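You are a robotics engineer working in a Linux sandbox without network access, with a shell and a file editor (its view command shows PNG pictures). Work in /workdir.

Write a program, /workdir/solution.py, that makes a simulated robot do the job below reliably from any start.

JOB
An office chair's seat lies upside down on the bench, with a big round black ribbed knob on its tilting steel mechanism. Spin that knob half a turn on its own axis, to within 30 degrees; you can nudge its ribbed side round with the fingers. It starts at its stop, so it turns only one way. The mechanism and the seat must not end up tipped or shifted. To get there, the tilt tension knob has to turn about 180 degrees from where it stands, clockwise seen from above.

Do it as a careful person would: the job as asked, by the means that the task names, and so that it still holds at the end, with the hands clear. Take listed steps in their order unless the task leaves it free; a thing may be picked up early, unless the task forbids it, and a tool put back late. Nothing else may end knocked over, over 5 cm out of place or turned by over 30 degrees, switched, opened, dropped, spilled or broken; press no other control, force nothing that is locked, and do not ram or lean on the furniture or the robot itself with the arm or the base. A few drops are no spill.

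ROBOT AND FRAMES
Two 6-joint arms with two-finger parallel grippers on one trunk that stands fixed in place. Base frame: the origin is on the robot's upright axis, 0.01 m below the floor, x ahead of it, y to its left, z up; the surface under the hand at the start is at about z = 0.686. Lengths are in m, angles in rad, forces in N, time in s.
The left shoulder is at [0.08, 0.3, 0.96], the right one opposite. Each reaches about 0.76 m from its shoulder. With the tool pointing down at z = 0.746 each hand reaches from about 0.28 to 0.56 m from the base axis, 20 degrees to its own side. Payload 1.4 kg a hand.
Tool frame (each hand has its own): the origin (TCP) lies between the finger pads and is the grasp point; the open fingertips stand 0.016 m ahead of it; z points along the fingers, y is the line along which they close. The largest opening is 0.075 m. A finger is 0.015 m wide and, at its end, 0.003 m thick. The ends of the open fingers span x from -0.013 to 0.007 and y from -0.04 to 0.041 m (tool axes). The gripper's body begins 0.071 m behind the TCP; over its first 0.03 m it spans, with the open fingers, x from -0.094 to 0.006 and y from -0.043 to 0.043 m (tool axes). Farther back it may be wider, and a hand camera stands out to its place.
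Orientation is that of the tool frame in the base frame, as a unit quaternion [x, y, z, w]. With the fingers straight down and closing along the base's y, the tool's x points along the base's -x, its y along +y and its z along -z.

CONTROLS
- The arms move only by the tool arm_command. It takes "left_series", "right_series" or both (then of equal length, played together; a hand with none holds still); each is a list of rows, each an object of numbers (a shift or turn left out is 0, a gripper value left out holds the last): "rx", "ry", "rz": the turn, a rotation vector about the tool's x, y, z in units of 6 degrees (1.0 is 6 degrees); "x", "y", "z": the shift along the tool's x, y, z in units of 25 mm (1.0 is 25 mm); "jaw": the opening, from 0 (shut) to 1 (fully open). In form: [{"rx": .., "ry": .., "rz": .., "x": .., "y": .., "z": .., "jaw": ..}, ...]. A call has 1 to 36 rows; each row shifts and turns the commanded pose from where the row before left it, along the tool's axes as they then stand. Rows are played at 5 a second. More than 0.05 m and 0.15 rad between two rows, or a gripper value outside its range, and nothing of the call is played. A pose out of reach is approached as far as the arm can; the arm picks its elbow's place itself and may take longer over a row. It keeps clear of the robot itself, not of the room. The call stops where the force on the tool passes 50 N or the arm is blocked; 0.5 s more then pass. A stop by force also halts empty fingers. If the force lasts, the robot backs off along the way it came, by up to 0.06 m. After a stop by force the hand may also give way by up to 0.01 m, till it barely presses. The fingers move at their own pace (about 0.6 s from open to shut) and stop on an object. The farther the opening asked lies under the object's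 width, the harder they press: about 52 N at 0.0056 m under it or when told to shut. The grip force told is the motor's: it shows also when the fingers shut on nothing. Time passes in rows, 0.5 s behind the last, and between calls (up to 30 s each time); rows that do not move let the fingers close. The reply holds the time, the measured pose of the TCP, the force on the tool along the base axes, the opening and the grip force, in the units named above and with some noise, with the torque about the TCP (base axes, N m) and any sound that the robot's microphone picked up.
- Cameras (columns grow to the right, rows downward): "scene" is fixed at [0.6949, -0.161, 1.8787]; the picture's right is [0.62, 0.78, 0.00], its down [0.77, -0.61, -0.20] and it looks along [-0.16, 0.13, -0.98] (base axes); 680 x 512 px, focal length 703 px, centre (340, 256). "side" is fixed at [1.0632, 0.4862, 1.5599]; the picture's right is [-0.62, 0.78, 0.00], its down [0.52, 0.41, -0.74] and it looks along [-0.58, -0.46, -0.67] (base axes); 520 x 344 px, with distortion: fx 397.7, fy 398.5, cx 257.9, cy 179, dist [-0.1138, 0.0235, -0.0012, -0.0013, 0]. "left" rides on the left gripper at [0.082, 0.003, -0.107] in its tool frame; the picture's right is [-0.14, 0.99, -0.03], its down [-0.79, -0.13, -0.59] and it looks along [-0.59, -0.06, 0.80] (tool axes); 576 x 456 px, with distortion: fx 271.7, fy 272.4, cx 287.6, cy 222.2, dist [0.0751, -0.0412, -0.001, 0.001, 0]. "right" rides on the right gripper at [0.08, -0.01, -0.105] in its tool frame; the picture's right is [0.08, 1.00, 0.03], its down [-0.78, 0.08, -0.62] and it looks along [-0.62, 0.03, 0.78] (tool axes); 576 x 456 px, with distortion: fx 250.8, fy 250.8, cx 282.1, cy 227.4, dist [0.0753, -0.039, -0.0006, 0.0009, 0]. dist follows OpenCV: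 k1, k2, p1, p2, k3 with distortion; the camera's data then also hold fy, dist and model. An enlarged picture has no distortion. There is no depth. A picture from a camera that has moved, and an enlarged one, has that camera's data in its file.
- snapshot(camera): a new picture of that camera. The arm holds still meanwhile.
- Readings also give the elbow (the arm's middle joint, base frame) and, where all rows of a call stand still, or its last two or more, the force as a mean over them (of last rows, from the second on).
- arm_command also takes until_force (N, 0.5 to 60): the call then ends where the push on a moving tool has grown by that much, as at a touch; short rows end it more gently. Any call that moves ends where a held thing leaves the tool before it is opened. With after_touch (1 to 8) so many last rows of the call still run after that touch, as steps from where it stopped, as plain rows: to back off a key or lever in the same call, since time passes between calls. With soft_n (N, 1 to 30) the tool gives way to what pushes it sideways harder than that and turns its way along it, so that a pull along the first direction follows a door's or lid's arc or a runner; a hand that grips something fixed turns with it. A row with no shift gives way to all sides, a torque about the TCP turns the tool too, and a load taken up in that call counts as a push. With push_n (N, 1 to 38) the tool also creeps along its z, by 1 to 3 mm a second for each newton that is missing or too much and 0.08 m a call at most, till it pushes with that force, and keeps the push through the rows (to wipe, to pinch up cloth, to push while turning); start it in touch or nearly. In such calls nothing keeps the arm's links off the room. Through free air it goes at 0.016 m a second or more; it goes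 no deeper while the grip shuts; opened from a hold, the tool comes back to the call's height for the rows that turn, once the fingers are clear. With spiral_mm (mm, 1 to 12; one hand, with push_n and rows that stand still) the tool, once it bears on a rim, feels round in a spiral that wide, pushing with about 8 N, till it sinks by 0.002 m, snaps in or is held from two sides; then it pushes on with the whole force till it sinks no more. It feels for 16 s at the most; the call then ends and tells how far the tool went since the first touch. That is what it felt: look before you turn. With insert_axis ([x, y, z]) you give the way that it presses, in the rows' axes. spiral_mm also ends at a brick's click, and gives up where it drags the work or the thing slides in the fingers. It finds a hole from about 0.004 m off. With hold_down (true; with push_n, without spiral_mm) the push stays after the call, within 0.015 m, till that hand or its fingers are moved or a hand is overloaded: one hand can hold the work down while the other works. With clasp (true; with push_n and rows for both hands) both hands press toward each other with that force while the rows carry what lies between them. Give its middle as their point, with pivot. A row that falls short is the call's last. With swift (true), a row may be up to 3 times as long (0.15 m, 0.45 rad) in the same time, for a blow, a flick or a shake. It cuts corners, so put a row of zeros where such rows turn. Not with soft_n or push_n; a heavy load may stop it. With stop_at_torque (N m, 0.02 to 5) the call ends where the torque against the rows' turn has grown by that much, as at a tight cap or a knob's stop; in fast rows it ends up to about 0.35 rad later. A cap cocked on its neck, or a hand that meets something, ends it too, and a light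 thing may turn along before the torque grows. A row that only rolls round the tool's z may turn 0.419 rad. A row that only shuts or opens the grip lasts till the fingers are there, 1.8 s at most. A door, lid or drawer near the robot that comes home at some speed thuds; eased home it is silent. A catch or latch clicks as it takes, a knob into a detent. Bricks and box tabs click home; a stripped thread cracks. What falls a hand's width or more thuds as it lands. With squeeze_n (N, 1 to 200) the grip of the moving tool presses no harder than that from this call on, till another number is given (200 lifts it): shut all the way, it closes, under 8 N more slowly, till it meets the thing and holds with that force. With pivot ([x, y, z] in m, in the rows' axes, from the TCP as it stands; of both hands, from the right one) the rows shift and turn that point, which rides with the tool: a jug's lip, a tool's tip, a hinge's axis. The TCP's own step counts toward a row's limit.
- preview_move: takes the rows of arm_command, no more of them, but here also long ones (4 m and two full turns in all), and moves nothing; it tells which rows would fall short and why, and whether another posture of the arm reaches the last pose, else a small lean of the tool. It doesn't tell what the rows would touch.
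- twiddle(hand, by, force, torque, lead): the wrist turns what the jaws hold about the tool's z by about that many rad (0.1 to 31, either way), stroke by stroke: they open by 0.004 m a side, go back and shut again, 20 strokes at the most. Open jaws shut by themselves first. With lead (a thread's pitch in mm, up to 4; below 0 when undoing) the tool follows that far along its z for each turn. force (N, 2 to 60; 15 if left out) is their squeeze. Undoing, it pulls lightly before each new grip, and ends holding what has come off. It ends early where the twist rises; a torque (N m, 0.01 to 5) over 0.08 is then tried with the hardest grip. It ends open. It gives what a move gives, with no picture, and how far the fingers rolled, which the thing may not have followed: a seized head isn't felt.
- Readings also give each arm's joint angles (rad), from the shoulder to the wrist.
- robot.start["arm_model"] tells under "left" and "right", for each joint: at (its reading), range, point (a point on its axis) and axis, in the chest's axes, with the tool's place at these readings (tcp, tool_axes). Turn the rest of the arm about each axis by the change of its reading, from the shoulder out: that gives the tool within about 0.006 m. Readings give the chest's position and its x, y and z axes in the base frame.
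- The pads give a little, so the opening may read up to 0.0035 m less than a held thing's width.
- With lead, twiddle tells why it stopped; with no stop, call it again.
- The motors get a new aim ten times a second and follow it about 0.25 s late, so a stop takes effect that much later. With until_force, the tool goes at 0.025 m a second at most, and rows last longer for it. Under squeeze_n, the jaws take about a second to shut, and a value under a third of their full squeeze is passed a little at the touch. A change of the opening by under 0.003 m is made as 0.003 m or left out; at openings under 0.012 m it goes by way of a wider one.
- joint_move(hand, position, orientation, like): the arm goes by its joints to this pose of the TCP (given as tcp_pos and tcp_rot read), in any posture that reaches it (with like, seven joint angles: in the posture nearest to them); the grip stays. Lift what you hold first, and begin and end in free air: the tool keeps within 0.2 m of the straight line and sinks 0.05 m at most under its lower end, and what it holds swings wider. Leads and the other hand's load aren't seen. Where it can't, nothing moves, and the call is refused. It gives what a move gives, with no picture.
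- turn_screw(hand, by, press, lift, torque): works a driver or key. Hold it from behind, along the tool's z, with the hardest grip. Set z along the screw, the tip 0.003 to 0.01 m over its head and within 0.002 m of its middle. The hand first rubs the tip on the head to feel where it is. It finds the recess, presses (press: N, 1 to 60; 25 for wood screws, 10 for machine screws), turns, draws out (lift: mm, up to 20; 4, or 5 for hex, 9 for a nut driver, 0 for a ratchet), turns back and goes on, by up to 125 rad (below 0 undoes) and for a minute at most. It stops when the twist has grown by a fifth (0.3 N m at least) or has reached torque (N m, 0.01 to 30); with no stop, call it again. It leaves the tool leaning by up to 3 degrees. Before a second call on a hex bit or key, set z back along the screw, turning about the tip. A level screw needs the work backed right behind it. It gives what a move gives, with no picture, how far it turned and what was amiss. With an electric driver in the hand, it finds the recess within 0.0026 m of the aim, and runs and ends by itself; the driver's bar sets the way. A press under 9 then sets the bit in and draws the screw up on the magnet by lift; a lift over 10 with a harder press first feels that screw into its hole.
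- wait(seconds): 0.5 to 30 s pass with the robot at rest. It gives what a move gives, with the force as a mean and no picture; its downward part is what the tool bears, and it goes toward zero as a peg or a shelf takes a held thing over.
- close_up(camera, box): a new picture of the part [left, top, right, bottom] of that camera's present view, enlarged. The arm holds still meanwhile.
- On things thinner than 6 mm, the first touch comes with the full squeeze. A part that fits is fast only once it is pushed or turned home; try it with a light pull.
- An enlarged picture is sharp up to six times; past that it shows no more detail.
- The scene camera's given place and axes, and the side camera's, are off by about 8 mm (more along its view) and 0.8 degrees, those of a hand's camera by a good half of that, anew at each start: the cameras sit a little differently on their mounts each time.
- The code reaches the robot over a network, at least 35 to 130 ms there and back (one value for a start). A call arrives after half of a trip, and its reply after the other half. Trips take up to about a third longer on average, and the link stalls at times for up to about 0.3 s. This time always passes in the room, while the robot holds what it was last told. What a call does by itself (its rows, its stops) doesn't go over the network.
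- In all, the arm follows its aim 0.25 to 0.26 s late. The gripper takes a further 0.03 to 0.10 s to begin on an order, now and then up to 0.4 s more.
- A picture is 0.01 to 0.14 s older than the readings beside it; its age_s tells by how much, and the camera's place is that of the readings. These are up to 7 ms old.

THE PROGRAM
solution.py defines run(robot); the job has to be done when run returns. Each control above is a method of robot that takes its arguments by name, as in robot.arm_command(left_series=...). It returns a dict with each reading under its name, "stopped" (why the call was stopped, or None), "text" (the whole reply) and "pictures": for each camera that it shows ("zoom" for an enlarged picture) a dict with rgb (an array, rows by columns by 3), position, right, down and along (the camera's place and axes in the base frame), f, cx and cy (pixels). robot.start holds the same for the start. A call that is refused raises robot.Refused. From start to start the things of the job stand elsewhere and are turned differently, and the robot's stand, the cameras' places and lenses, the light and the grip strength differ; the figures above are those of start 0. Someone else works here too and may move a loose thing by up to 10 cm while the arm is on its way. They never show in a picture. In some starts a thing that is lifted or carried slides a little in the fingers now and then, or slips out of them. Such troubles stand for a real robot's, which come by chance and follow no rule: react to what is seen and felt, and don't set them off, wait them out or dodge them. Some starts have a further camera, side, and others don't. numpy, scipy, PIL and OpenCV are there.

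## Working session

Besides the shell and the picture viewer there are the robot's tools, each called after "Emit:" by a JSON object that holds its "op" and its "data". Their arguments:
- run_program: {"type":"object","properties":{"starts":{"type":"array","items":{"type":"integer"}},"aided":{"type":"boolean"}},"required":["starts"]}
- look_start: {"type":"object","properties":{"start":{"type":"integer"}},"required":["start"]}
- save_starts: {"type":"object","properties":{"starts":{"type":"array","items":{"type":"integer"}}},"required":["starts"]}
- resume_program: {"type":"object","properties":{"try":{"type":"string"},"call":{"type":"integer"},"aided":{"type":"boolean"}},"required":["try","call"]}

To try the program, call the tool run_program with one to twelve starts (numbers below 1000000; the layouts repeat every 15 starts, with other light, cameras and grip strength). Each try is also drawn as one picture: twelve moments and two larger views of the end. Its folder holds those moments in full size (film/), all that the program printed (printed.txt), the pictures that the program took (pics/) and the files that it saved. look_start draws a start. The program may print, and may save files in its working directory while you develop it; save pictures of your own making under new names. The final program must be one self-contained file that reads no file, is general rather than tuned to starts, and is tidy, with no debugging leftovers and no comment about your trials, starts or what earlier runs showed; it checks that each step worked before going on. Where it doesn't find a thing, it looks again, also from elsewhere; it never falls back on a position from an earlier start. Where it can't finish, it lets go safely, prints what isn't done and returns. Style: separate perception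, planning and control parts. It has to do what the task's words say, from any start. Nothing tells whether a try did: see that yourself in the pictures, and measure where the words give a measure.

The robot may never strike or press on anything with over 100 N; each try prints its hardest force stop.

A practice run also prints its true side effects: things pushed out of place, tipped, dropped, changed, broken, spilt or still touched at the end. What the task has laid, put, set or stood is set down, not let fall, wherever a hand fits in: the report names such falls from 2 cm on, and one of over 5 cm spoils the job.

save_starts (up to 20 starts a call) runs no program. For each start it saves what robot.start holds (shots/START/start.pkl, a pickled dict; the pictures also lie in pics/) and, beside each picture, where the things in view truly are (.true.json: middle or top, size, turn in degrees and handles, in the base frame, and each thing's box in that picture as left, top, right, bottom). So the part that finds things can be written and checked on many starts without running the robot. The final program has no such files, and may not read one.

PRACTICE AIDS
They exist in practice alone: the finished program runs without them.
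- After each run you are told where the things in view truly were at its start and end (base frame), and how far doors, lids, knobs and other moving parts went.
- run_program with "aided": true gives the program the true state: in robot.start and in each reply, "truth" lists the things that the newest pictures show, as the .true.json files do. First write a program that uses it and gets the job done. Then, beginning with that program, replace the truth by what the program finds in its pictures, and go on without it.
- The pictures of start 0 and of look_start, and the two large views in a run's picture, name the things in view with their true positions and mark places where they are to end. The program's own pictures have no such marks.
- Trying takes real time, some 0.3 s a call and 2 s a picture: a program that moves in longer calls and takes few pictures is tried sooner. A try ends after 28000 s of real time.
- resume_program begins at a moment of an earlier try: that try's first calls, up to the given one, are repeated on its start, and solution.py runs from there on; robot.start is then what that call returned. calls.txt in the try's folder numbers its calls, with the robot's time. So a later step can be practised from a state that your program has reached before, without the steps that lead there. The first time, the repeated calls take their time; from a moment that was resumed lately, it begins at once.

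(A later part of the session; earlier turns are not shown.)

Emit:
{"op": "run_program", "data": {"starts": [300,316,332,348,364,380,396,412,428,444,462,478]}}

```text
start 300: the program ran to its end; ended at 140 s after 68 calls; force stops 0; side effects: none; picture: runs/019_start300/film.png
truly, at the start (base frame, m): tilt tension knob middle [0.585, -0.04, 0.839], turned to 0.0 degrees (shut 0.0, open 720.0); chair seat middle [0.536, -0.012, 0.728], turned 61.0 degrees; left-hand loop armrest middle [0.487, -0.511, 0.741], turned -113.0 degrees; seat height lever middle [0.611, 0.176, 0.802], turned to -0.0 degrees (shut 0.0, open 9.0); machine screw middle [0.513, -0.093, 0.763], turned -129.0 degrees; machine screw middle [0.465, -0.481, 0.691], turned -146.0 degrees; machine screw middle [0.458, -0.504, 0.691], turned 102.0 degrees; small trim screw middle [0.505, -0.484, 0.688], turned -91.0 degrees; machine screw middle [0.44, -0.539, 0.691], turned 72.0 degrees; machine screw middle [0.482, -0.536, 0.691], turned -8.0 degrees; right-hand loop armrest middle [0.453, -0.545, 0.728], turned -115.0 degrees; gas lift middle [0.511, 0.001, 0.888], turned 45.0 degrees; tilt housing middle [0.548, -0.019, 0.788], turned to -0.0 degrees (shut 0.0, open 10.0); chair tilt mechanism middle [0.531, -0.01, 0.777], turned 61.0 degrees; small trim screw middle [0.466, -0.582, 0.688], turned -161.0 degrees; long cross-head screwdriver middle [0.686, 0.024, 0.77], turned 137.0 degrees
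truly, at the end (base frame, m): tilt tension knob middle [0.585, -0.04, 0.839], turned to 181.6 degrees (shut 0.0, open 720.0); chair seat middle [0.536, -0.012, 0.728], turned 61.0 degrees; seat height lever middle [0.611, 0.175, 0.802], turned to -0.0 degrees (shut 0.0, open 9.0); gas lift middle [0.51, 0.001, 0.888], turned 45.0 degrees; long cross-head screwdriver middle [0.686, 0.024, 0.77], turned 137.0 degrees; chair tilt mechanism middle [0.531, -0.01, 0.777], turned 61.0 degrees; gas lift outer tube middle [0.51, 0.001, 1.064], slid to -0.0 (shut 0.0, open 0.097); tilt housing middle [0.548, -0.019, 0.788], turned to -0.0 degrees (shut 0.0, open 10.0); machine screw middle [0.651, -0.02, 0.768], turned 61.0 degrees; machine screw middle [0.513, -0.093, 0.763], turned -129.0 degrees; left-hand loop armrest middle [0.487, -0.511, 0.741], turned -113.0 degrees
truly, parts that move: tilt tension knob turns from 0 (shut) to 720 (open) degrees: 0 at the start, 0 to 181.6 on the way, 181.6 at the end; seat height lever turns from 0 (shut) to 9 (open) degrees: -0 at the start, -0 to -0 on the way, -0 at the end; tilt housing turns from 0 (shut) to 10 (open) degrees: -0 at the start, -0 to -0 on the way, -0 at the end; gas lift outer tube slides from 0 (shut) to 97 (open) mm: -0 at the start, -0 to -0 on the way, -0 at the end
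The knob is turned by 180 degrees clockwise. The mechanism stayed in place.

start 316: the program ran to its end; ended at 186 s after 88 calls; force stops 0; side effects: none; picture: runs/019_start316/film.png
truly, at the start (base frame, m): tilt tension knob middle [0.614, -0.026, 0.794], turned to 0.0 degrees (shut 0.0, open 720.0); chair seat middle [0.567, 0.001, 0.686], turned 60.0 degrees; gas lift outer tube middle [0.542, 0.015, 1.011], slid to -0.0 (shut 0.0, open 0.093); gas lift middle [0.542, 0.015, 0.841], turned 44.0 degrees; machine screw middle [0.543, -0.077, 0.72], turned -130.0 degrees; tilt housing middle [0.578, -0.006, 0.744], turned to -0.0 degrees (shut 0.0, open 10.0); chair tilt mechanism middle [0.562, 0.003, 0.734], turned 60.0 degrees
truly, at the end (base frame, m): tilt tension knob middle [0.617, -0.026, 0.793], turned to 179.6 degrees (shut 0.0, open 720.0); chair seat middle [0.567, 0.002, 0.686], turned 60.0 degrees; gas lift outer tube middle [0.546, 0.016, 1.011], slid to -0.0 (shut 0.0, open 0.093); gas lift middle [0.546, 0.016, 0.841], turned 43.0 degrees; tilt housing middle [0.582, -0.005, 0.744], turned to -0.0 degrees (shut 0.0, open 10.0); chair tilt mechanism middle [0.566, 0.005, 0.734], turned 59.0 degrees; machine screw middle [0.544, -0.076, 0.72], turned -130.0 degrees
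truly, parts that move: tilt tension knob turns from 0 (shut) to 720 (open) degrees: 0 at the start, 0 to 179.6 on the way, 179.6 at the end; gas lift outer tube slides from 0 (shut) to 93 (open) mm: -0 at the start, -0 to -0 on the way, -0 at the end; tilt housing turns from 0 (shut) to 10 (open) degrees: -0 at the start, -0 to -0 on the way, -0 at the end; seat height lever turns from 0 (shut) to 9 (open) degrees: -0 at the start, -0 to -0 on the way, -0 at the end
The knob is turned by 178 degrees clockwise. The mechanism stayed in place.

start 332: the program ran to its end; ended at 166 s after 73 calls; force stops 0; side effects: none; picture: runs/019_start332/film.png
truly, at the start (base frame, m): tilt tension knob middle [0.67, 0.019, 0.887], turned to 0.0 degrees (shut 0.0, open 720.0); chair seat middle [0.62, 0.052, 0.768], turned 57.0 degrees; left-hand loop armrest middle [0.53, -0.474, 0.783], turned -117.0 degrees; machine screw middle [0.51, -0.44, 0.729], turned -150.0 degrees; machine screw middle [0.5, -0.464, 0.729], turned 98.0 degrees; machine screw middle [0.478, -0.5, 0.729], turned 68.0 degrees; right-hand loop armrest middle [0.492, -0.507, 0.768], turned -119.0 degrees; machine screw middle [0.523, -0.499, 0.729], turned -12.0 degrees; gas lift middle [0.594, 0.068, 0.939], turned 41.0 degrees; seat height lever middle [0.714, 0.246, 0.847], turned to -0.0 degrees (shut 0.0, open 9.0); machine screw middle [0.59, -0.033, 0.806], turned -141.0 degrees; chair tilt mechanism middle [0.615, 0.055, 0.821], turned 57.0 degrees; tilt housing middle [0.632, 0.044, 0.832], turned to -0.0 degrees (shut 0.0, open 10.0); gas lift outer tube middle [0.594, 0.068, 1.125], slid to -0.0 (shut 0.0, open 0.103); long cross-head screwdriver middle [0.782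, 0.079, 0.813], turned 133.0 degrees; machine screw middle [0.742, 0.035, 0.811], turned 57.0 degrees
truly, at the end (base frame, m): tilt tension knob middle [0.67, 0.019, 0.886], turned to 182.6 degrees (shut 0.0, open 720.0); chair seat middle [0.62, 0.052, 0.768], turned 57.0 degrees; gas lift middle [0.594, 0.068, 0.939], turned 41.0 degrees; seat height lever middle [0.714, 0.245, 0.847], turned to -0.0 degrees (shut 0.0, open 9.0); chair tilt mechanism middle [0.615, 0.054, 0.821], turned 57.0 degrees; tilt housing middle [0.632, 0.043, 0.832], turned to -0.0 degrees (shut 0.0, open 10.0); gas lift outer tube middle [0.594, 0.068, 1.125], slid to -0.0 (shut 0.0, open 0.103); machine screw middle [0.59, -0.033, 0.806], turned -141.0 degrees; long cross-head screwdriver middle [0.782, 0.079, 0.813], turned 133.0 degrees; left-hand loop armrest middle [0.53, -0.474, 0.783], turned -117.0 degrees; right-hand loop armrest middle [0.492, -0.507, 0.768], turned -119.0 degrees; machine screw middle [0.51, -0.44, 0.729], turned -150.0 degrees; machine screw middle [0.742, 0.035, 0.811], turned 57.0 degrees; machine screw middle [0.5, -0.464, 0.729], turned 98.0 degrees; machine screw middle [0.478, -0.5, 0.729], turned 68.0 degrees
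truly, parts that move: tilt tension knob turns from 0 (shut) to 720 (open) degrees: 0 at the start, 0 to 182.6 on the way, 182.6 at the end; seat height lever turns from 0 (shut) to 9 (open) degrees: -0 at the start, -0 to -0 on the way, -0 at the end; tilt housing turns from 0 (shut) to 10 (open) degrees: -0 at the start, -0 to -0 on the way, -0 at the end; gas lift outer tube slides from 0 (shut) to 103 (open) mm: -0 at the start, -0 to -0 on the way, -0 at the end
The knob is turned by 182 degrees clockwise. The mechanism stayed in place.

start 348: the program ran to its end; ended at 155 s after 75 calls; force stops 0; side effects: none; picture: runs/019_start348/film.png
truly, at the start (base frame, m): tilt tension knob middle [0.616, -0.107, 0.924], turned to 0.0 degrees (shut 0.0, open 720.0); chair seat middle [0.565, -0.071, 0.8], turned 55.0 degrees; machine screw middle [0.531, -0.158, 0.839], turned -135.0 degrees; tilt housing middle [0.577, -0.08, 0.867], turned to -0.0 degrees (shut 0.0, open 10.0); chair tilt mechanism middle [0.559, -0.068, 0.855], turned 55.0 degrees; left-hand loop armrest middle [0.453, -0.618, 0.815], turned -119.0 degrees; gas lift middle [0.538, -0.053, 0.978], turned 39.0 degrees; machine screw middle [0.433, -0.582, 0.759], turned -152.0 degrees; seat height lever middle [0.669, 0.128, 0.883], turned to -0.0 degrees (shut 0.0, open 9.0); machine screw middle [0.422, -0.607, 0.759], turned 96.0 degrees; machine screw middle [0.691, -0.092, 0.845], turned 55.0 degrees; machine screw middle [0.398, -0.643, 0.759], turned 66.0 degrees; machine screw middle [0.445, -0.644, 0.759], turned -14.0 degrees; right-hand loop armrest middle [0.412, -0.652, 0.8], turned -121.0 degrees; mobile phone middle [0.758, -0.421, 0.758], turned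 144.0 degrees; gas lift outer tube middle [0.538, -0.053, 1.174], slid to -0.0 (shut 0.0, open 0.107)
truly, at the end (base frame, m): tilt tension knob middle [0.615, -0.108, 0.923], turned to 180.0 degrees (shut 0.0, open 720.0); chair seat middle [0.564, -0.071, 0.8], turned 55.0 degrees; seat height lever middle [0.67, 0.127, 0.883], turned to -0.0 degrees (shut 0.0, open 9.0); gas lift outer tube middle [0.538, -0.054, 1.174], slid to -0.0 (shut 0.0, open 0.107); gas lift middle [0.538, -0.054, 0.978], turned 39.0 degrees; machine screw middle [0.53, -0.158, 0.839], turned -135.0 degrees; tilt housing middle [0.576, -0.081, 0.867], turned to -0.0 degrees (shut 0.0, open 10.0); chair tilt mechanism middle [0.559, -0.069, 0.855], turned 55.0 degrees; long cross-head screwdriver middle [0.735, -0.048, 0.848], turned 131.0 degrees; left-hand loop armrest middle [0.453, -0.618, 0.815], turned -119.0 degrees
truly, parts that move: tilt tension knob turns from 0 (shut) to 720 (open) degrees: 0 at the start, 0 to 180 on the way, 180 at the end; tilt housing turns from 0 (shut) to 10 (open) degrees: -0 at the start, -0 to -0 on the way, -0 at the end; seat height lever turns from 0 (shut) to 9 (open) degrees: -0 at the start, -0 to -0 on the way, -0 at the end; gas lift outer tube slides from 0 (shut) to 107 (open) mm: -0 at the start, -0 to -0 on the way, -0 at the end
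The knob is turned by 178 degrees clockwise. The mechanism stayed in place.

start 364: the program ran to its end; ended at 151 s after 73 calls; force stops 0; side effects: none; picture: runs/019_start364/film.png
truly, at the start (base frame, m): tilt tension knob middle [0.651, -0.036, 0.898], turned to 0.0 degrees (shut 0.0, open 720.0); chair seat middle [0.6, -0.001, 0.778], turned 57.0 degrees; left-hand loop armrest middle [0.503, -0.534, 0.793], turned -118.0 degrees; machine screw middle [0.482, -0.5, 0.738], turned -151.0 degrees; machine screw middle [0.472, -0.524, 0.738], turned 97.0 degrees; machine screw middle [0.569, -0.087, 0.816], turned -142.0 degrees; machine screw middle [0.45, -0.56, 0.738], turned 67.0 degrees; right-hand loop armrest middle [0.463, -0.568, 0.778], turned -120.0 degrees; machine screw middle [0.495, -0.56, 0.738], turned -13.0 degrees; seat height lever middle [0.698, 0.194, 0.858], turned to -0.0 degrees (shut 0.0, open 9.0); gas lift middle [0.574, 0.015, 0.951], turned 41.0 degrees; tilt housing middle [0.612, -0.01, 0.843], turned to -0.0 degrees (shut 0.0, open 10.0); chair tilt mechanism middle [0.595, 0.001, 0.831], turned 57.0 degrees; long cross-head screwdriver middle [0.765, 0.024, 0.824], turned 132.0 degrees; gas lift outer tube middle [0.574, 0.015, 1.14], slid to -0.0 (shut 0.0, open 0.104); machine screw middle [0.724, -0.02, 0.822], turned 57.0 degrees
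truly, at the end (base frame, m): tilt tension knob middle [0.65, -0.036, 0.898], turned to 180.1 degrees (shut 0.0, open 720.0); chair seat middle [0.6, -0.001, 0.778], turned 57.0 degrees; seat height lever middle [0.698, 0.193, 0.858], turned to -0.0 degrees (shut 0.0, open 9.0); gas lift middle [0.574, 0.015, 0.951], turned 40.0 degrees; chair tilt mechanism middle [0.594, 0.001, 0.831], turned 56.0 degrees; tilt housing middle [0.612, -0.011, 0.843], turned to -0.0 degrees (shut 0.0, open 10.0); long cross-head screwdriver middle [0.765, 0.024, 0.824], turned 132.0 degrees; gas lift outer tube middle [0.574, 0.015, 1.14], slid to -0.0 (shut 0.0, open 0.104); left-hand loop armrest middle [0.503, -0.534, 0.793], turned -118.0 degrees; machine screw middle [0.569, -0.087, 0.816], turned -142.0 degrees; machine screw middle [0.482, -0.5, 0.738], turned -151.0 degrees; machine screw middle [0.472, -0.524, 0.738], turned 97.0 degrees
truly, parts that move: tilt tension knob turns from 0 (shut) to 720 (open) degrees: 0 at the start, 0 to 180.1 on the way, 180.1 at the end; seat height lever turns from 0 (shut) to 9 (open) degrees: -0 at the start, -0 to -0 on the way, -0 at the end; tilt housing turns from 0 (shut) to 10 (open) degrees: -0 at the start, -0 to -0 on the way, -0 at the end; gas lift outer tube slides from 0 (shut) to 104 (open) mm: -0 at the start, -0 to -0 on the way, -0 at the end
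The knob is turned by 178 degrees clockwise. The mechanism stayed in place.

start 380: the program ran to its end; ended at 168 s after 75 calls; force stops 0; side effects: none; picture: runs/019_start380/film.png
truly, at the start (base frame, m): tilt tension knob middle [0.562, 0.079, 0.786], turned to 0.0 degrees (shut 0.0, open 720.0); chair seat middle [0.513, 0.1, 0.679], turned 67.0 degrees; gas lift outer tube middle [0.487, 0.111, 1.0], slid to -0.0 (shut 0.0, open 0.092); gas lift middle [0.487, 0.111, 0.833], turned 51.0 degrees; tilt housing middle [0.524, 0.095, 0.737], turned to -0.0 degrees (shut 0.0, open 10.0); chair tilt mechanism middle [0.508, 0.102, 0.727], turned 67.0 degrees; machine screw middle [0.499, 0.021, 0.713], turned -123.0 degrees; seat height lever middle [0.566, 0.286, 0.751], turned to -0.0 degrees (shut 0.0, open 9.0); long cross-head screwdriver middle [0.652, 0.149, 0.72], turned 143.0 degrees
truly, at the end (base frame, m): tilt tension knob middle [0.562, 0.079, 0.785], turned to 181.9 degrees (shut 0.0, open 720.0); chair seat middle [0.513, 0.1, 0.679], turned 67.0 degrees; gas lift outer tube middle [0.487, 0.11, 1.0], slid to -0.0 (shut 0.0, open 0.092); gas lift middle [0.487, 0.11, 0.833], turned 51.0 degrees; tilt housing middle [0.524, 0.095, 0.737], turned to -0.0 degrees (shut 0.0, open 10.0); chair tilt mechanism middle [0.508, 0.102, 0.727], turned 67.0 degrees; machine screw middle [0.499, 0.021, 0.713], turned -123.0 degrees; seat height lever middle [0.566, 0.286, 0.751], turned to -0.0 degrees (shut 0.0, open 9.0); long cross-head screwdriver middle [0.652, 0.149, 0.72], turned 143.0 degrees
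truly, parts that move: tilt tension knob turns from 0 (shut) to 720 (open) degrees: 0 at the start, 0 to 181.9 on the way, 181.9 at the end; gas lift outer tube slides from 0 (shut) to 92 (open) mm: -0 at the start, -0 to -0 on the way, -0 at the end; tilt housing turns from 0 (shut) to 10 (open) degrees: -0 at the start, -0 to -0 on the way, -0 at the end; seat height lever turns from 0 (shut) to 9 (open) degrees: -0 at the start, -0 to -0 on the way, -0 at the end
The knob is turned by 179 degrees clockwise. The mechanism stayed in place.

start 396: the program ran to its end; ended at 157 s after 78 calls; force stops 0; side effects: none; picture: runs/019_start396/film.png
truly, at the start (base frame, m): tilt tension knob middle [0.581, 0.108, 0.79], turned to 0.0 degrees (shut 0.0, open 720.0); chair seat middle [0.531, 0.13, 0.682], turned 66.0 degrees; gas lift outer tube middle [0.506, 0.141, 1.005], slid to -0.0 (shut 0.0, open 0.093); gas lift middle [0.506, 0.141, 0.837], turned 50.0 degrees; tilt housing middle [0.543, 0.124, 0.74], turned to -0.0 degrees (shut 0.0, open 10.0); chair tilt mechanism middle [0.527, 0.132, 0.73], turned 66.0 degrees; machine screw middle [0.516, 0.051, 0.716], turned -125.0 degrees; seat height lever middle [0.589, 0.316, 0.754], turned to -0.0 degrees (shut 0.0, open 9.0)
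truly, at the end (base frame, m): tilt tension knob middle [0.58, 0.107, 0.789], turned to 180.4 degrees (shut 0.0, open 720.0); chair seat middle [0.531, 0.13, 0.682], turned 66.0 degrees; gas lift outer tube middle [0.506, 0.141, 1.005], slid to -0.0 (shut 0.0, open 0.093); gas lift middle [0.506, 0.141, 0.837], turned 50.0 degrees; tilt housing middle [0.543, 0.124, 0.74], turned to -0.0 degrees (shut 0.0, open 10.0); chair tilt mechanism middle [0.526, 0.132, 0.73], turned 66.0 degrees; machine screw middle [0.516, 0.051, 0.716], turned -125.0 degrees; seat height lever middle [0.59, 0.316, 0.754], turned to -0.0 degrees (shut 0.0, open 9.0)
truly, parts that move: tilt tension knob turns from 0 (shut) to 720 (open) degrees: 0 at the start, 0 to 180.4 on the way, 180.4 at the end; gas lift outer tube slides from 0 (shut) to 93 (open) mm: -0 at the start, -0 to -0 on the way, -0 at the end; tilt housing turns from 0 (shut) to 10 (open) degrees: -0 at the start, -0 to -0 on the way, -0 at the end; seat height lever turns from 0 (shut) to 9 (open) degrees: -0 at the start, -0 to -0 on the way, -0 at the end
The knob is turned by 179 degrees clockwise. The mechanism stayed in place.

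start 412: the program ran to its end; ended at 151 s after 73 calls; force stops 0; side effects: none; picture: runs/019_start412/film.png
truly, at the start (base frame, m): tilt tension knob middle [0.549, -0.01, 0.907], turned to 0.0 degrees (shut 0.0, open 720.0); chair seat middle [0.59, -0.057, 0.784], turned -139.0 degrees; seat height lever middle [0.441, -0.223, 0.866], turned to -0.0 degrees (shut 0.0, open 9.0); long cross-head screwdriver middle [0.42, -0.037, 0.831], turned -63.0 degrees; castor wheel middle [0.295, 0.564, 0.848], turned to 0.0 degrees (shut 0.0, open 360.0); chair castor middle [0.311, 0.572, 0.825], turned 128.0 degrees; castor wheel middle [0.323, 0.586, 0.848], turned to 0.0 degrees (shut 0.0, open 360.0); flat washer middle [0.46, 0.554, 0.739], turned 142.0 degrees; flat washer middle [0.409, 0.564, 0.739], turned 143.0 degrees; machine screw middle [0.473, -0.005, 0.829], turned -139.0 degrees; tilt housing middle [0.58, -0.045, 0.851], turned to -0.0 degrees (shut 0.0, open 10.0); gas lift middle [0.611, -0.08, 0.961], turned -155.0 degrees; chair tilt mechanism middle [0.594, -0.061, 0.839], turned -139.0 degrees; flat washer middle [0.388, 0.62, 0.739], turned -174.0 degrees; castor wheel middle [0.486, 0.656, 0.782], turned to -0.0 degrees (shut 0.0, open 360.0); machine screw middle [0.674, 0.527, 0.747], turned -155.0 degrees
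truly, at the end (base frame, m): tilt tension knob middle [0.549, -0.01, 0.907], turned to 180.4 degrees (shut 0.0, open 720.0); chair seat middle [0.59, -0.057, 0.784], turned -139.0 degrees; seat height lever middle [0.441, -0.223, 0.866], turned to -0.0 degrees (shut 0.0, open 9.0); long cross-head screwdriver middle [0.42, -0.037, 0.831], turned -63.0 degrees; machine screw middle [0.473, -0.005, 0.829], turned -139.0 degrees; tilt housing middle [0.58, -0.045, 0.851], turned to -0.0 degrees (shut 0.0, open 10.0); gas lift middle [0.611, -0.08, 0.961], turned -155.0 degrees; chair tilt mechanism middle [0.594, -0.061, 0.839], turned -139.0 degrees; castor wheel middle [0.295, 0.564, 0.848], turned to 0.0 degrees (shut 0.0, open 360.0); chair castor middle [0.311, 0.572, 0.825], turned 128.0 degrees; castor wheel middle [0.323, 0.586, 0.848], turned to 0.0 degrees (shut 0.0, open 360.0); gas lift outer tube middle [0.611, -0.08, 1.155], slid to -0.0 (shut 0.0, open 0.107); machine screw middle [0.644, 0.019, 0.823], turned 23.0 degrees
truly, parts that move: tilt tension knob turns from 0 (shut) to 720 (open) degrees: 0 at the start, 0 to 180.4 on the way, 180.4 at the end; seat height lever turns from 0 (shut) to 9 (open) degrees: -0 at the start, -0 to -0 on the way, -0 at the end; castor wheel turns from 0 (shut) to 360 (open) degrees: 0 at the start, 0 to 0 on the way, 0 at the end; castor wheel turns from 0 (shut) to 360 (open) degrees: 0 at the start, 0 to 0 on the way, 0 at the end; tilt housing turns from 0 (shut) to 10 (open) degrees: -0 at the start, -0 to -0 on the way, -0 at the end; castor wheel turns from 0 (shut) to 360 (open) degrees: -0 at the start, -0 to -0 on the way, -0 at the end; gas lift outer tube slides from 0 (shut) to 107 (open) mm: -0 at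 the start, -0 to -0 on the way, -0 at the end
The knob is turned by 183 degrees clockwise. The mechanism stayed in place.

start 428: the program ran to its end; ended at 148 s after 73 calls; force stops 0; side effects: none; picture: runs/019_start428/film.png
truly, at the start (base frame, m): tilt tension knob middle [0.664, -0.051, 0.897], turned to 0.0 degrees (shut 0.0, open 720.0); chair seat middle [0.613, -0.017, 0.776], turned 58.0 degrees; left-hand loop armrest middle [0.525, -0.551, 0.791], turned -117.0 degrees; machine screw middle [0.503, -0.517, 0.736], turned -150.0 degrees; machine screw middle [0.583, -0.103, 0.814], turned -133.0 degrees; machine screw middle [0.494, -0.541, 0.736], turned 98.0 degrees; machine screw middle [0.472, -0.578, 0.736], turned 68.0 degrees; right-hand loop armrest middle [0.486, -0.585, 0.776], turned -119.0 degrees; machine screw middle [0.517, -0.577, 0.736], turned -12.0 degrees; seat height lever middle [0.707, 0.179, 0.857], turned to -0.0 degrees (shut 0.0, open 9.0); tilt housing middle [0.625, -0.026, 0.841], turned to -0.0 degrees (shut 0.0, open 10.0); gas lift middle [0.587, -0.001, 0.949], turned 42.0 degrees; chair tilt mechanism middle [0.608, -0.015, 0.83], turned 58.0 degrees; long cross-head screwdriver middle [0.778, 0.011, 0.822], turned 133.0 degrees; gas lift outer tube middle [0.587, -0.001, 1.138], slid to -0.0 (shut 0.0, open 0.104); machine screw middle [0.737, -0.034, 0.82], turned 58.0 degrees
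truly, at the end (base frame, m): tilt tension knob middle [0.664, -0.051, 0.896], turned to 182.6 degrees (shut 0.0, open 720.0); chair seat middle [0.613, -0.017, 0.776], turned 58.0 degrees; seat height lever middle [0.707, 0.179, 0.857], turned to -0.0 degrees (shut 0.0, open 9.0); gas lift middle [0.587, -0.002, 0.949], turned 41.0 degrees; chair tilt mechanism middle [0.608, -0.015, 0.83], turned 57.0 degrees; gas lift outer tube middle [0.587, -0.002, 1.138], slid to -0.0 (shut 0.0, open 0.104); tilt housing middle [0.625, -0.026, 0.841], turned to -0.0 degrees (shut 0.0, open 10.0); long cross-head screwdriver middle [0.778, 0.011, 0.822], turned 133.0 degrees; machine screw middle [0.583, -0.103, 0.814], turned -133.0 degrees; left-hand loop armrest middle [0.525, -0.551, 0.791], turned -117.0 degrees
truly, parts that move: tilt tension knob turns from 0 (shut) to 720 (open) degrees: 0 at the start, 0 to 182.6 on the way, 182.6 at the end; seat height lever turns from 0 (shut) to 9 (open) degrees: -0 at the start, -0 to -0 on the way, -0 at the end; tilt housing turns from 0 (shut) to 10 (open) degrees: -0 at the start, -0 to -0 on the way, -0 at the end; gas lift outer tube slides from 0 (shut) to 104 (open) mm: -0 at the start, -0 to -0 on the way, -0 at the end
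The knob is turned by 180 degrees clockwise. The mechanism stayed in place.

start 444: the program ran to its end; ended at 162 s after 75 calls; force stops 0; side effects: none; picture: runs/019_start444/film.png
truly, at the start (base frame, m): tilt tension knob middle [0.668, 0.009, 0.914], turned to 0.0 degrees (shut 0.0, open 720.0); chair seat middle [0.615, 0.043, 0.79], turned 58.0 degrees; left-hand loop armrest middle [0.527, -0.504, 0.806], turned -116.0 degrees; machine screw middle [0.505, -0.469, 0.749], turned -150.0 degrees; machine screw middle [0.496, -0.494, 0.749], turned 98.0 degrees; machine screw middle [0.473, -0.531, 0.749], turned 68.0 degrees; right-hand loop armrest middle [0.487, -0.539, 0.791], turned -119.0 degrees; machine screw middle [0.52, -0.53, 0.749], turned -12.0 degrees; gas lift middle [0.588, 0.059, 0.968], turned 42.0 degrees; seat height lever middle [0.71, 0.245, 0.873], turned to -0.0 degrees (shut 0.0, open 9.0); machine screw middle [0.585, -0.046, 0.829], turned -146.0 degrees; chair tilt mechanism middle [0.61, 0.046, 0.845], turned 58.0 degrees; tilt housing middle [0.628, 0.034, 0.857], turned to -0.0 degrees (shut 0.0, open 10.0); long cross-head screwdriver middle [0.783, 0.073, 0.837], turned 134.0 degrees; gas lift outer tube middle [0.588, 0.059, 1.161], slid to -0.0 (shut 0.0, open 0.107); machine screw middle [0.742, 0.027, 0.835], turned 58.0 degrees
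truly, at the end (base frame, m): tilt tension knob middle [0.667, 0.008, 0.913], turned to 182.3 degrees (shut 0.0, open 720.0); chair seat middle [0.615, 0.043, 0.79], turned 58.0 degrees; gas lift middle [0.588, 0.059, 0.968], turned 41.0 degrees; seat height lever middle [0.711, 0.244, 0.873], turned to -0.0 degrees (shut 0.0, open 9.0); chair tilt mechanism middle [0.609, 0.045, 0.845], turned 57.0 degrees; tilt housing middle [0.627, 0.034, 0.857], turned to -0.0 degrees (shut 0.0, open 10.0); long cross-head screwdriver middle [0.783, 0.073, 0.837], turned 134.0 degrees; machine screw middle [0.585, -0.046, 0.829], turned -146.0 degrees; gas lift outer tube middle [0.588, 0.059, 1.161], slid to -0.0 (shut 0.0, open 0.107); left-hand loop armrest middle [0.527, -0.504, 0.806], turned -116.0 degrees; machine screw middle [0.505, -0.469, 0.749], turned -150.0 degrees; machine screw middle [0.742, 0.027, 0.835], turned 58.0 degrees; machine screw middle [0.496, -0.494, 0.749], turned 98.0 degrees; right-hand loop armrest middle [0.487, -0.539, 0.791], turned -119.0 degrees
truly, parts that move: tilt tension knob turns from 0 (shut) to 720 (open) degrees: 0 at the start, 0 to 182.3 on the way, 182.3 at the end; seat height lever turns from 0 (shut) to 9 (open) degrees: -0 at the start, -0 to -0 on the way, -0 at the end; tilt housing turns from 0 (shut) to 10 (open) degrees: -0 at the start, -0 to -0 on the way, -0 at the end; gas lift outer tube slides from 0 (shut) to 107 (open) mm: -0 at the start, -0 to -0 on the way, -0 at the end
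The knob is turned by 185 degrees clockwise. The mechanism stayed in place.

start 462: the program ran to its end; ended at 160 s after 70 calls; force stops 0; side effects: none; picture: runs/019_start462/film.png
truly, at the start (base frame, m): tilt tension knob middle [0.591, 0.034, 0.8], turned to 0.0 degrees (shut 0.0, open 720.0); chair seat middle [0.541, 0.056, 0.692], turned 67.0 degrees; gas lift outer tube middle [0.516, 0.066, 1.015], slid to -0.0 (shut 0.0, open 0.093); gas lift middle [0.516, 0.066, 0.847], turned 51.0 degrees; machine screw middle [0.528, -0.023, 0.726], turned -123.0 degrees; tilt housing middle [0.553, 0.05, 0.75], turned to -0.0 degrees (shut 0.0, open 10.0); chair tilt mechanism middle [0.536, 0.058, 0.74], turned 67.0 degrees
truly, at the end (base frame, m): tilt tension knob middle [0.59, 0.033, 0.799], turned to 177.3 degrees (shut 0.0, open 720.0); chair seat middle [0.541, 0.056, 0.692], turned 67.0 degrees; gas lift outer tube middle [0.515, 0.066, 1.015], slid to -0.0 (shut 0.0, open 0.093); gas lift middle [0.515, 0.066, 0.847], turned 51.0 degrees; tilt housing middle [0.553, 0.05, 0.75], turned to -0.0 degrees (shut 0.0, open 10.0); chair tilt mechanism middle [0.536, 0.057, 0.74], turned 67.0 degrees; machine screw middle [0.527, -0.023, 0.726], turned -123.0 degrees
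truly, parts that move: tilt tension knob turns from 0 (shut) to 720 (open) degrees: 0 at the start, 0 to 177.4 on the way, 177.3 at the end; gas lift outer tube slides from 0 (shut) to 93 (open) mm: -0 at the start, -0 to -0 on the way, -0 at the end; tilt housing turns from 0 (shut) to 10 (open) degrees: -0 at the start, -0 to -0 on the way, -0 at the end; seat height lever turns from 0 (shut) to 9 (open) degrees: -0 at the start, -0 to -0 on the way, -0 at the end
The knob is turned by 176 degrees clockwise. The mechanism stayed in place.

start 478: the program ran to its end; ended at 154 s after 70 calls; force stops 0; side effects: none; picture: runs/019_start478/film.png
truly, at the start (base frame, m): tilt tension knob middle [0.628, -0.062, 0.801], turned to 0.0 degrees (shut 0.0, open 720.0); chair seat middle [0.582, -0.033, 0.693], turned 58.0 degrees; seat height lever middle [0.664, 0.145, 0.765], turned to -0.0 degrees (shut 0.0, open 9.0); gas lift outer tube middle [0.558, -0.019, 1.019], slid to -0.0 (shut 0.0, open 0.094); gas lift middle [0.558, -0.019, 0.849], turned 42.0 degrees; chair tilt mechanism middle [0.577, -0.031, 0.741], turned 58.0 degrees; tilt housing middle [0.593, -0.04, 0.752], turned to -0.0 degrees (shut 0.0, open 10.0); long cross-head screwdriver middle [0.729, -0.006, 0.734], turned 134.0 degrees; machine screw middle [0.556, -0.11, 0.727], turned -132.0 degrees
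truly, at the end (base frame, m): tilt tension knob middle [0.627, -0.063, 0.801], turned to 179.3 degrees (shut 0.0, open 720.0); chair seat middle [0.582, -0.033, 0.693], turned 58.0 degrees; seat height lever middle [0.665, 0.144, 0.765], turned to -0.0 degrees (shut 0.0, open 9.0); gas lift middle [0.557, -0.019, 0.849], turned 42.0 degrees; gas lift outer tube middle [0.557, -0.019, 1.019], slid to -0.0 (shut 0.0, open 0.094); chair tilt mechanism middle [0.576, -0.031, 0.741], turned 58.0 degrees; tilt housing middle [0.592, -0.041, 0.752], turned to -0.0 degrees (shut 0.0, open 10.0); long cross-head screwdriver middle [0.729, -0.006, 0.734], turned 134.0 degrees
truly, parts that move: tilt tension knob turns from 0 (shut) to 720 (open) degrees: 0 at the start, 0 to 179.3 on the way, 179.3 at the end; seat height lever turns from 0 (shut) to 9 (open) degrees: -0 at the start, -0 to -0 on the way, -0 at the end; gas lift outer tube slides from 0 (shut) to 94 (open) mm: -0 at the start, -0 to -0 on the way, -0 at the end; tilt housing turns from 0 (shut) to 10 (open) degrees: -0 at the start, -0 to -0 on the way, -0 at the end
The knob is turned by 178 degrees clockwise. The mechanism stayed in place.
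```

```bash
cd /workdir && ls && wc -l solution.py && cmp solution.py lib.py && ls runs | tail -20 && ls runs/019* | head -50
```

```text
a.png
b.png
c.png
dev.py
e2.py
e3.py
ed.py
exp_base.py
faults.py
faults2.py
kin.py
lib.py
m0.png
m1.png
mk.sh
mont.py
ms.png
off.npy
ov.py
pics
ribs.py
runs
shots
solution.py
src
src_v13
start0
strips.pkl
summ.py
summ2.py
t1.py
t10.py
t11.py
t12.py
t13.py
t14.py
t14.txt
t15.py
t16.py
t17.py
t18.py
t19.py
t2.py
t20.py
t21.py
t22.py
t23.py
t24.py
t3.py
t4.py
t5.py
t6.py
t7.py
t8.py
t9.py
util.py
viz.py
945 solution.py
016_start7
016_start8
017_start13
017_start3
017_start5
017_start9
018_start3
018_start6
019_start300
019_start316
019_start332
019_start348
019_start364
019_start380
019_start396
019_start412
019_start428
019_start444
019_start462
019_start478
runs/019_start300:
calls.txt
film
film.png
pics
printed.txt
solution.py

runs/019_start316:
calls.txt
film
film.png
pics
printed.txt
solution.py

runs/019_start332:
calls.txt
film
film.png
pics
printed.txt
solution.py

runs/019_start348:
calls.txt
film
film.png
pics
printed.txt
solution.py

runs/019_start364:
calls.txt
film
film.png
pics
printed.txt
solution.py

runs/019_start380:
calls.txt
film
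film.png
pics
printed.txt
solution.py

runs/019_start396:
calls.txt
```

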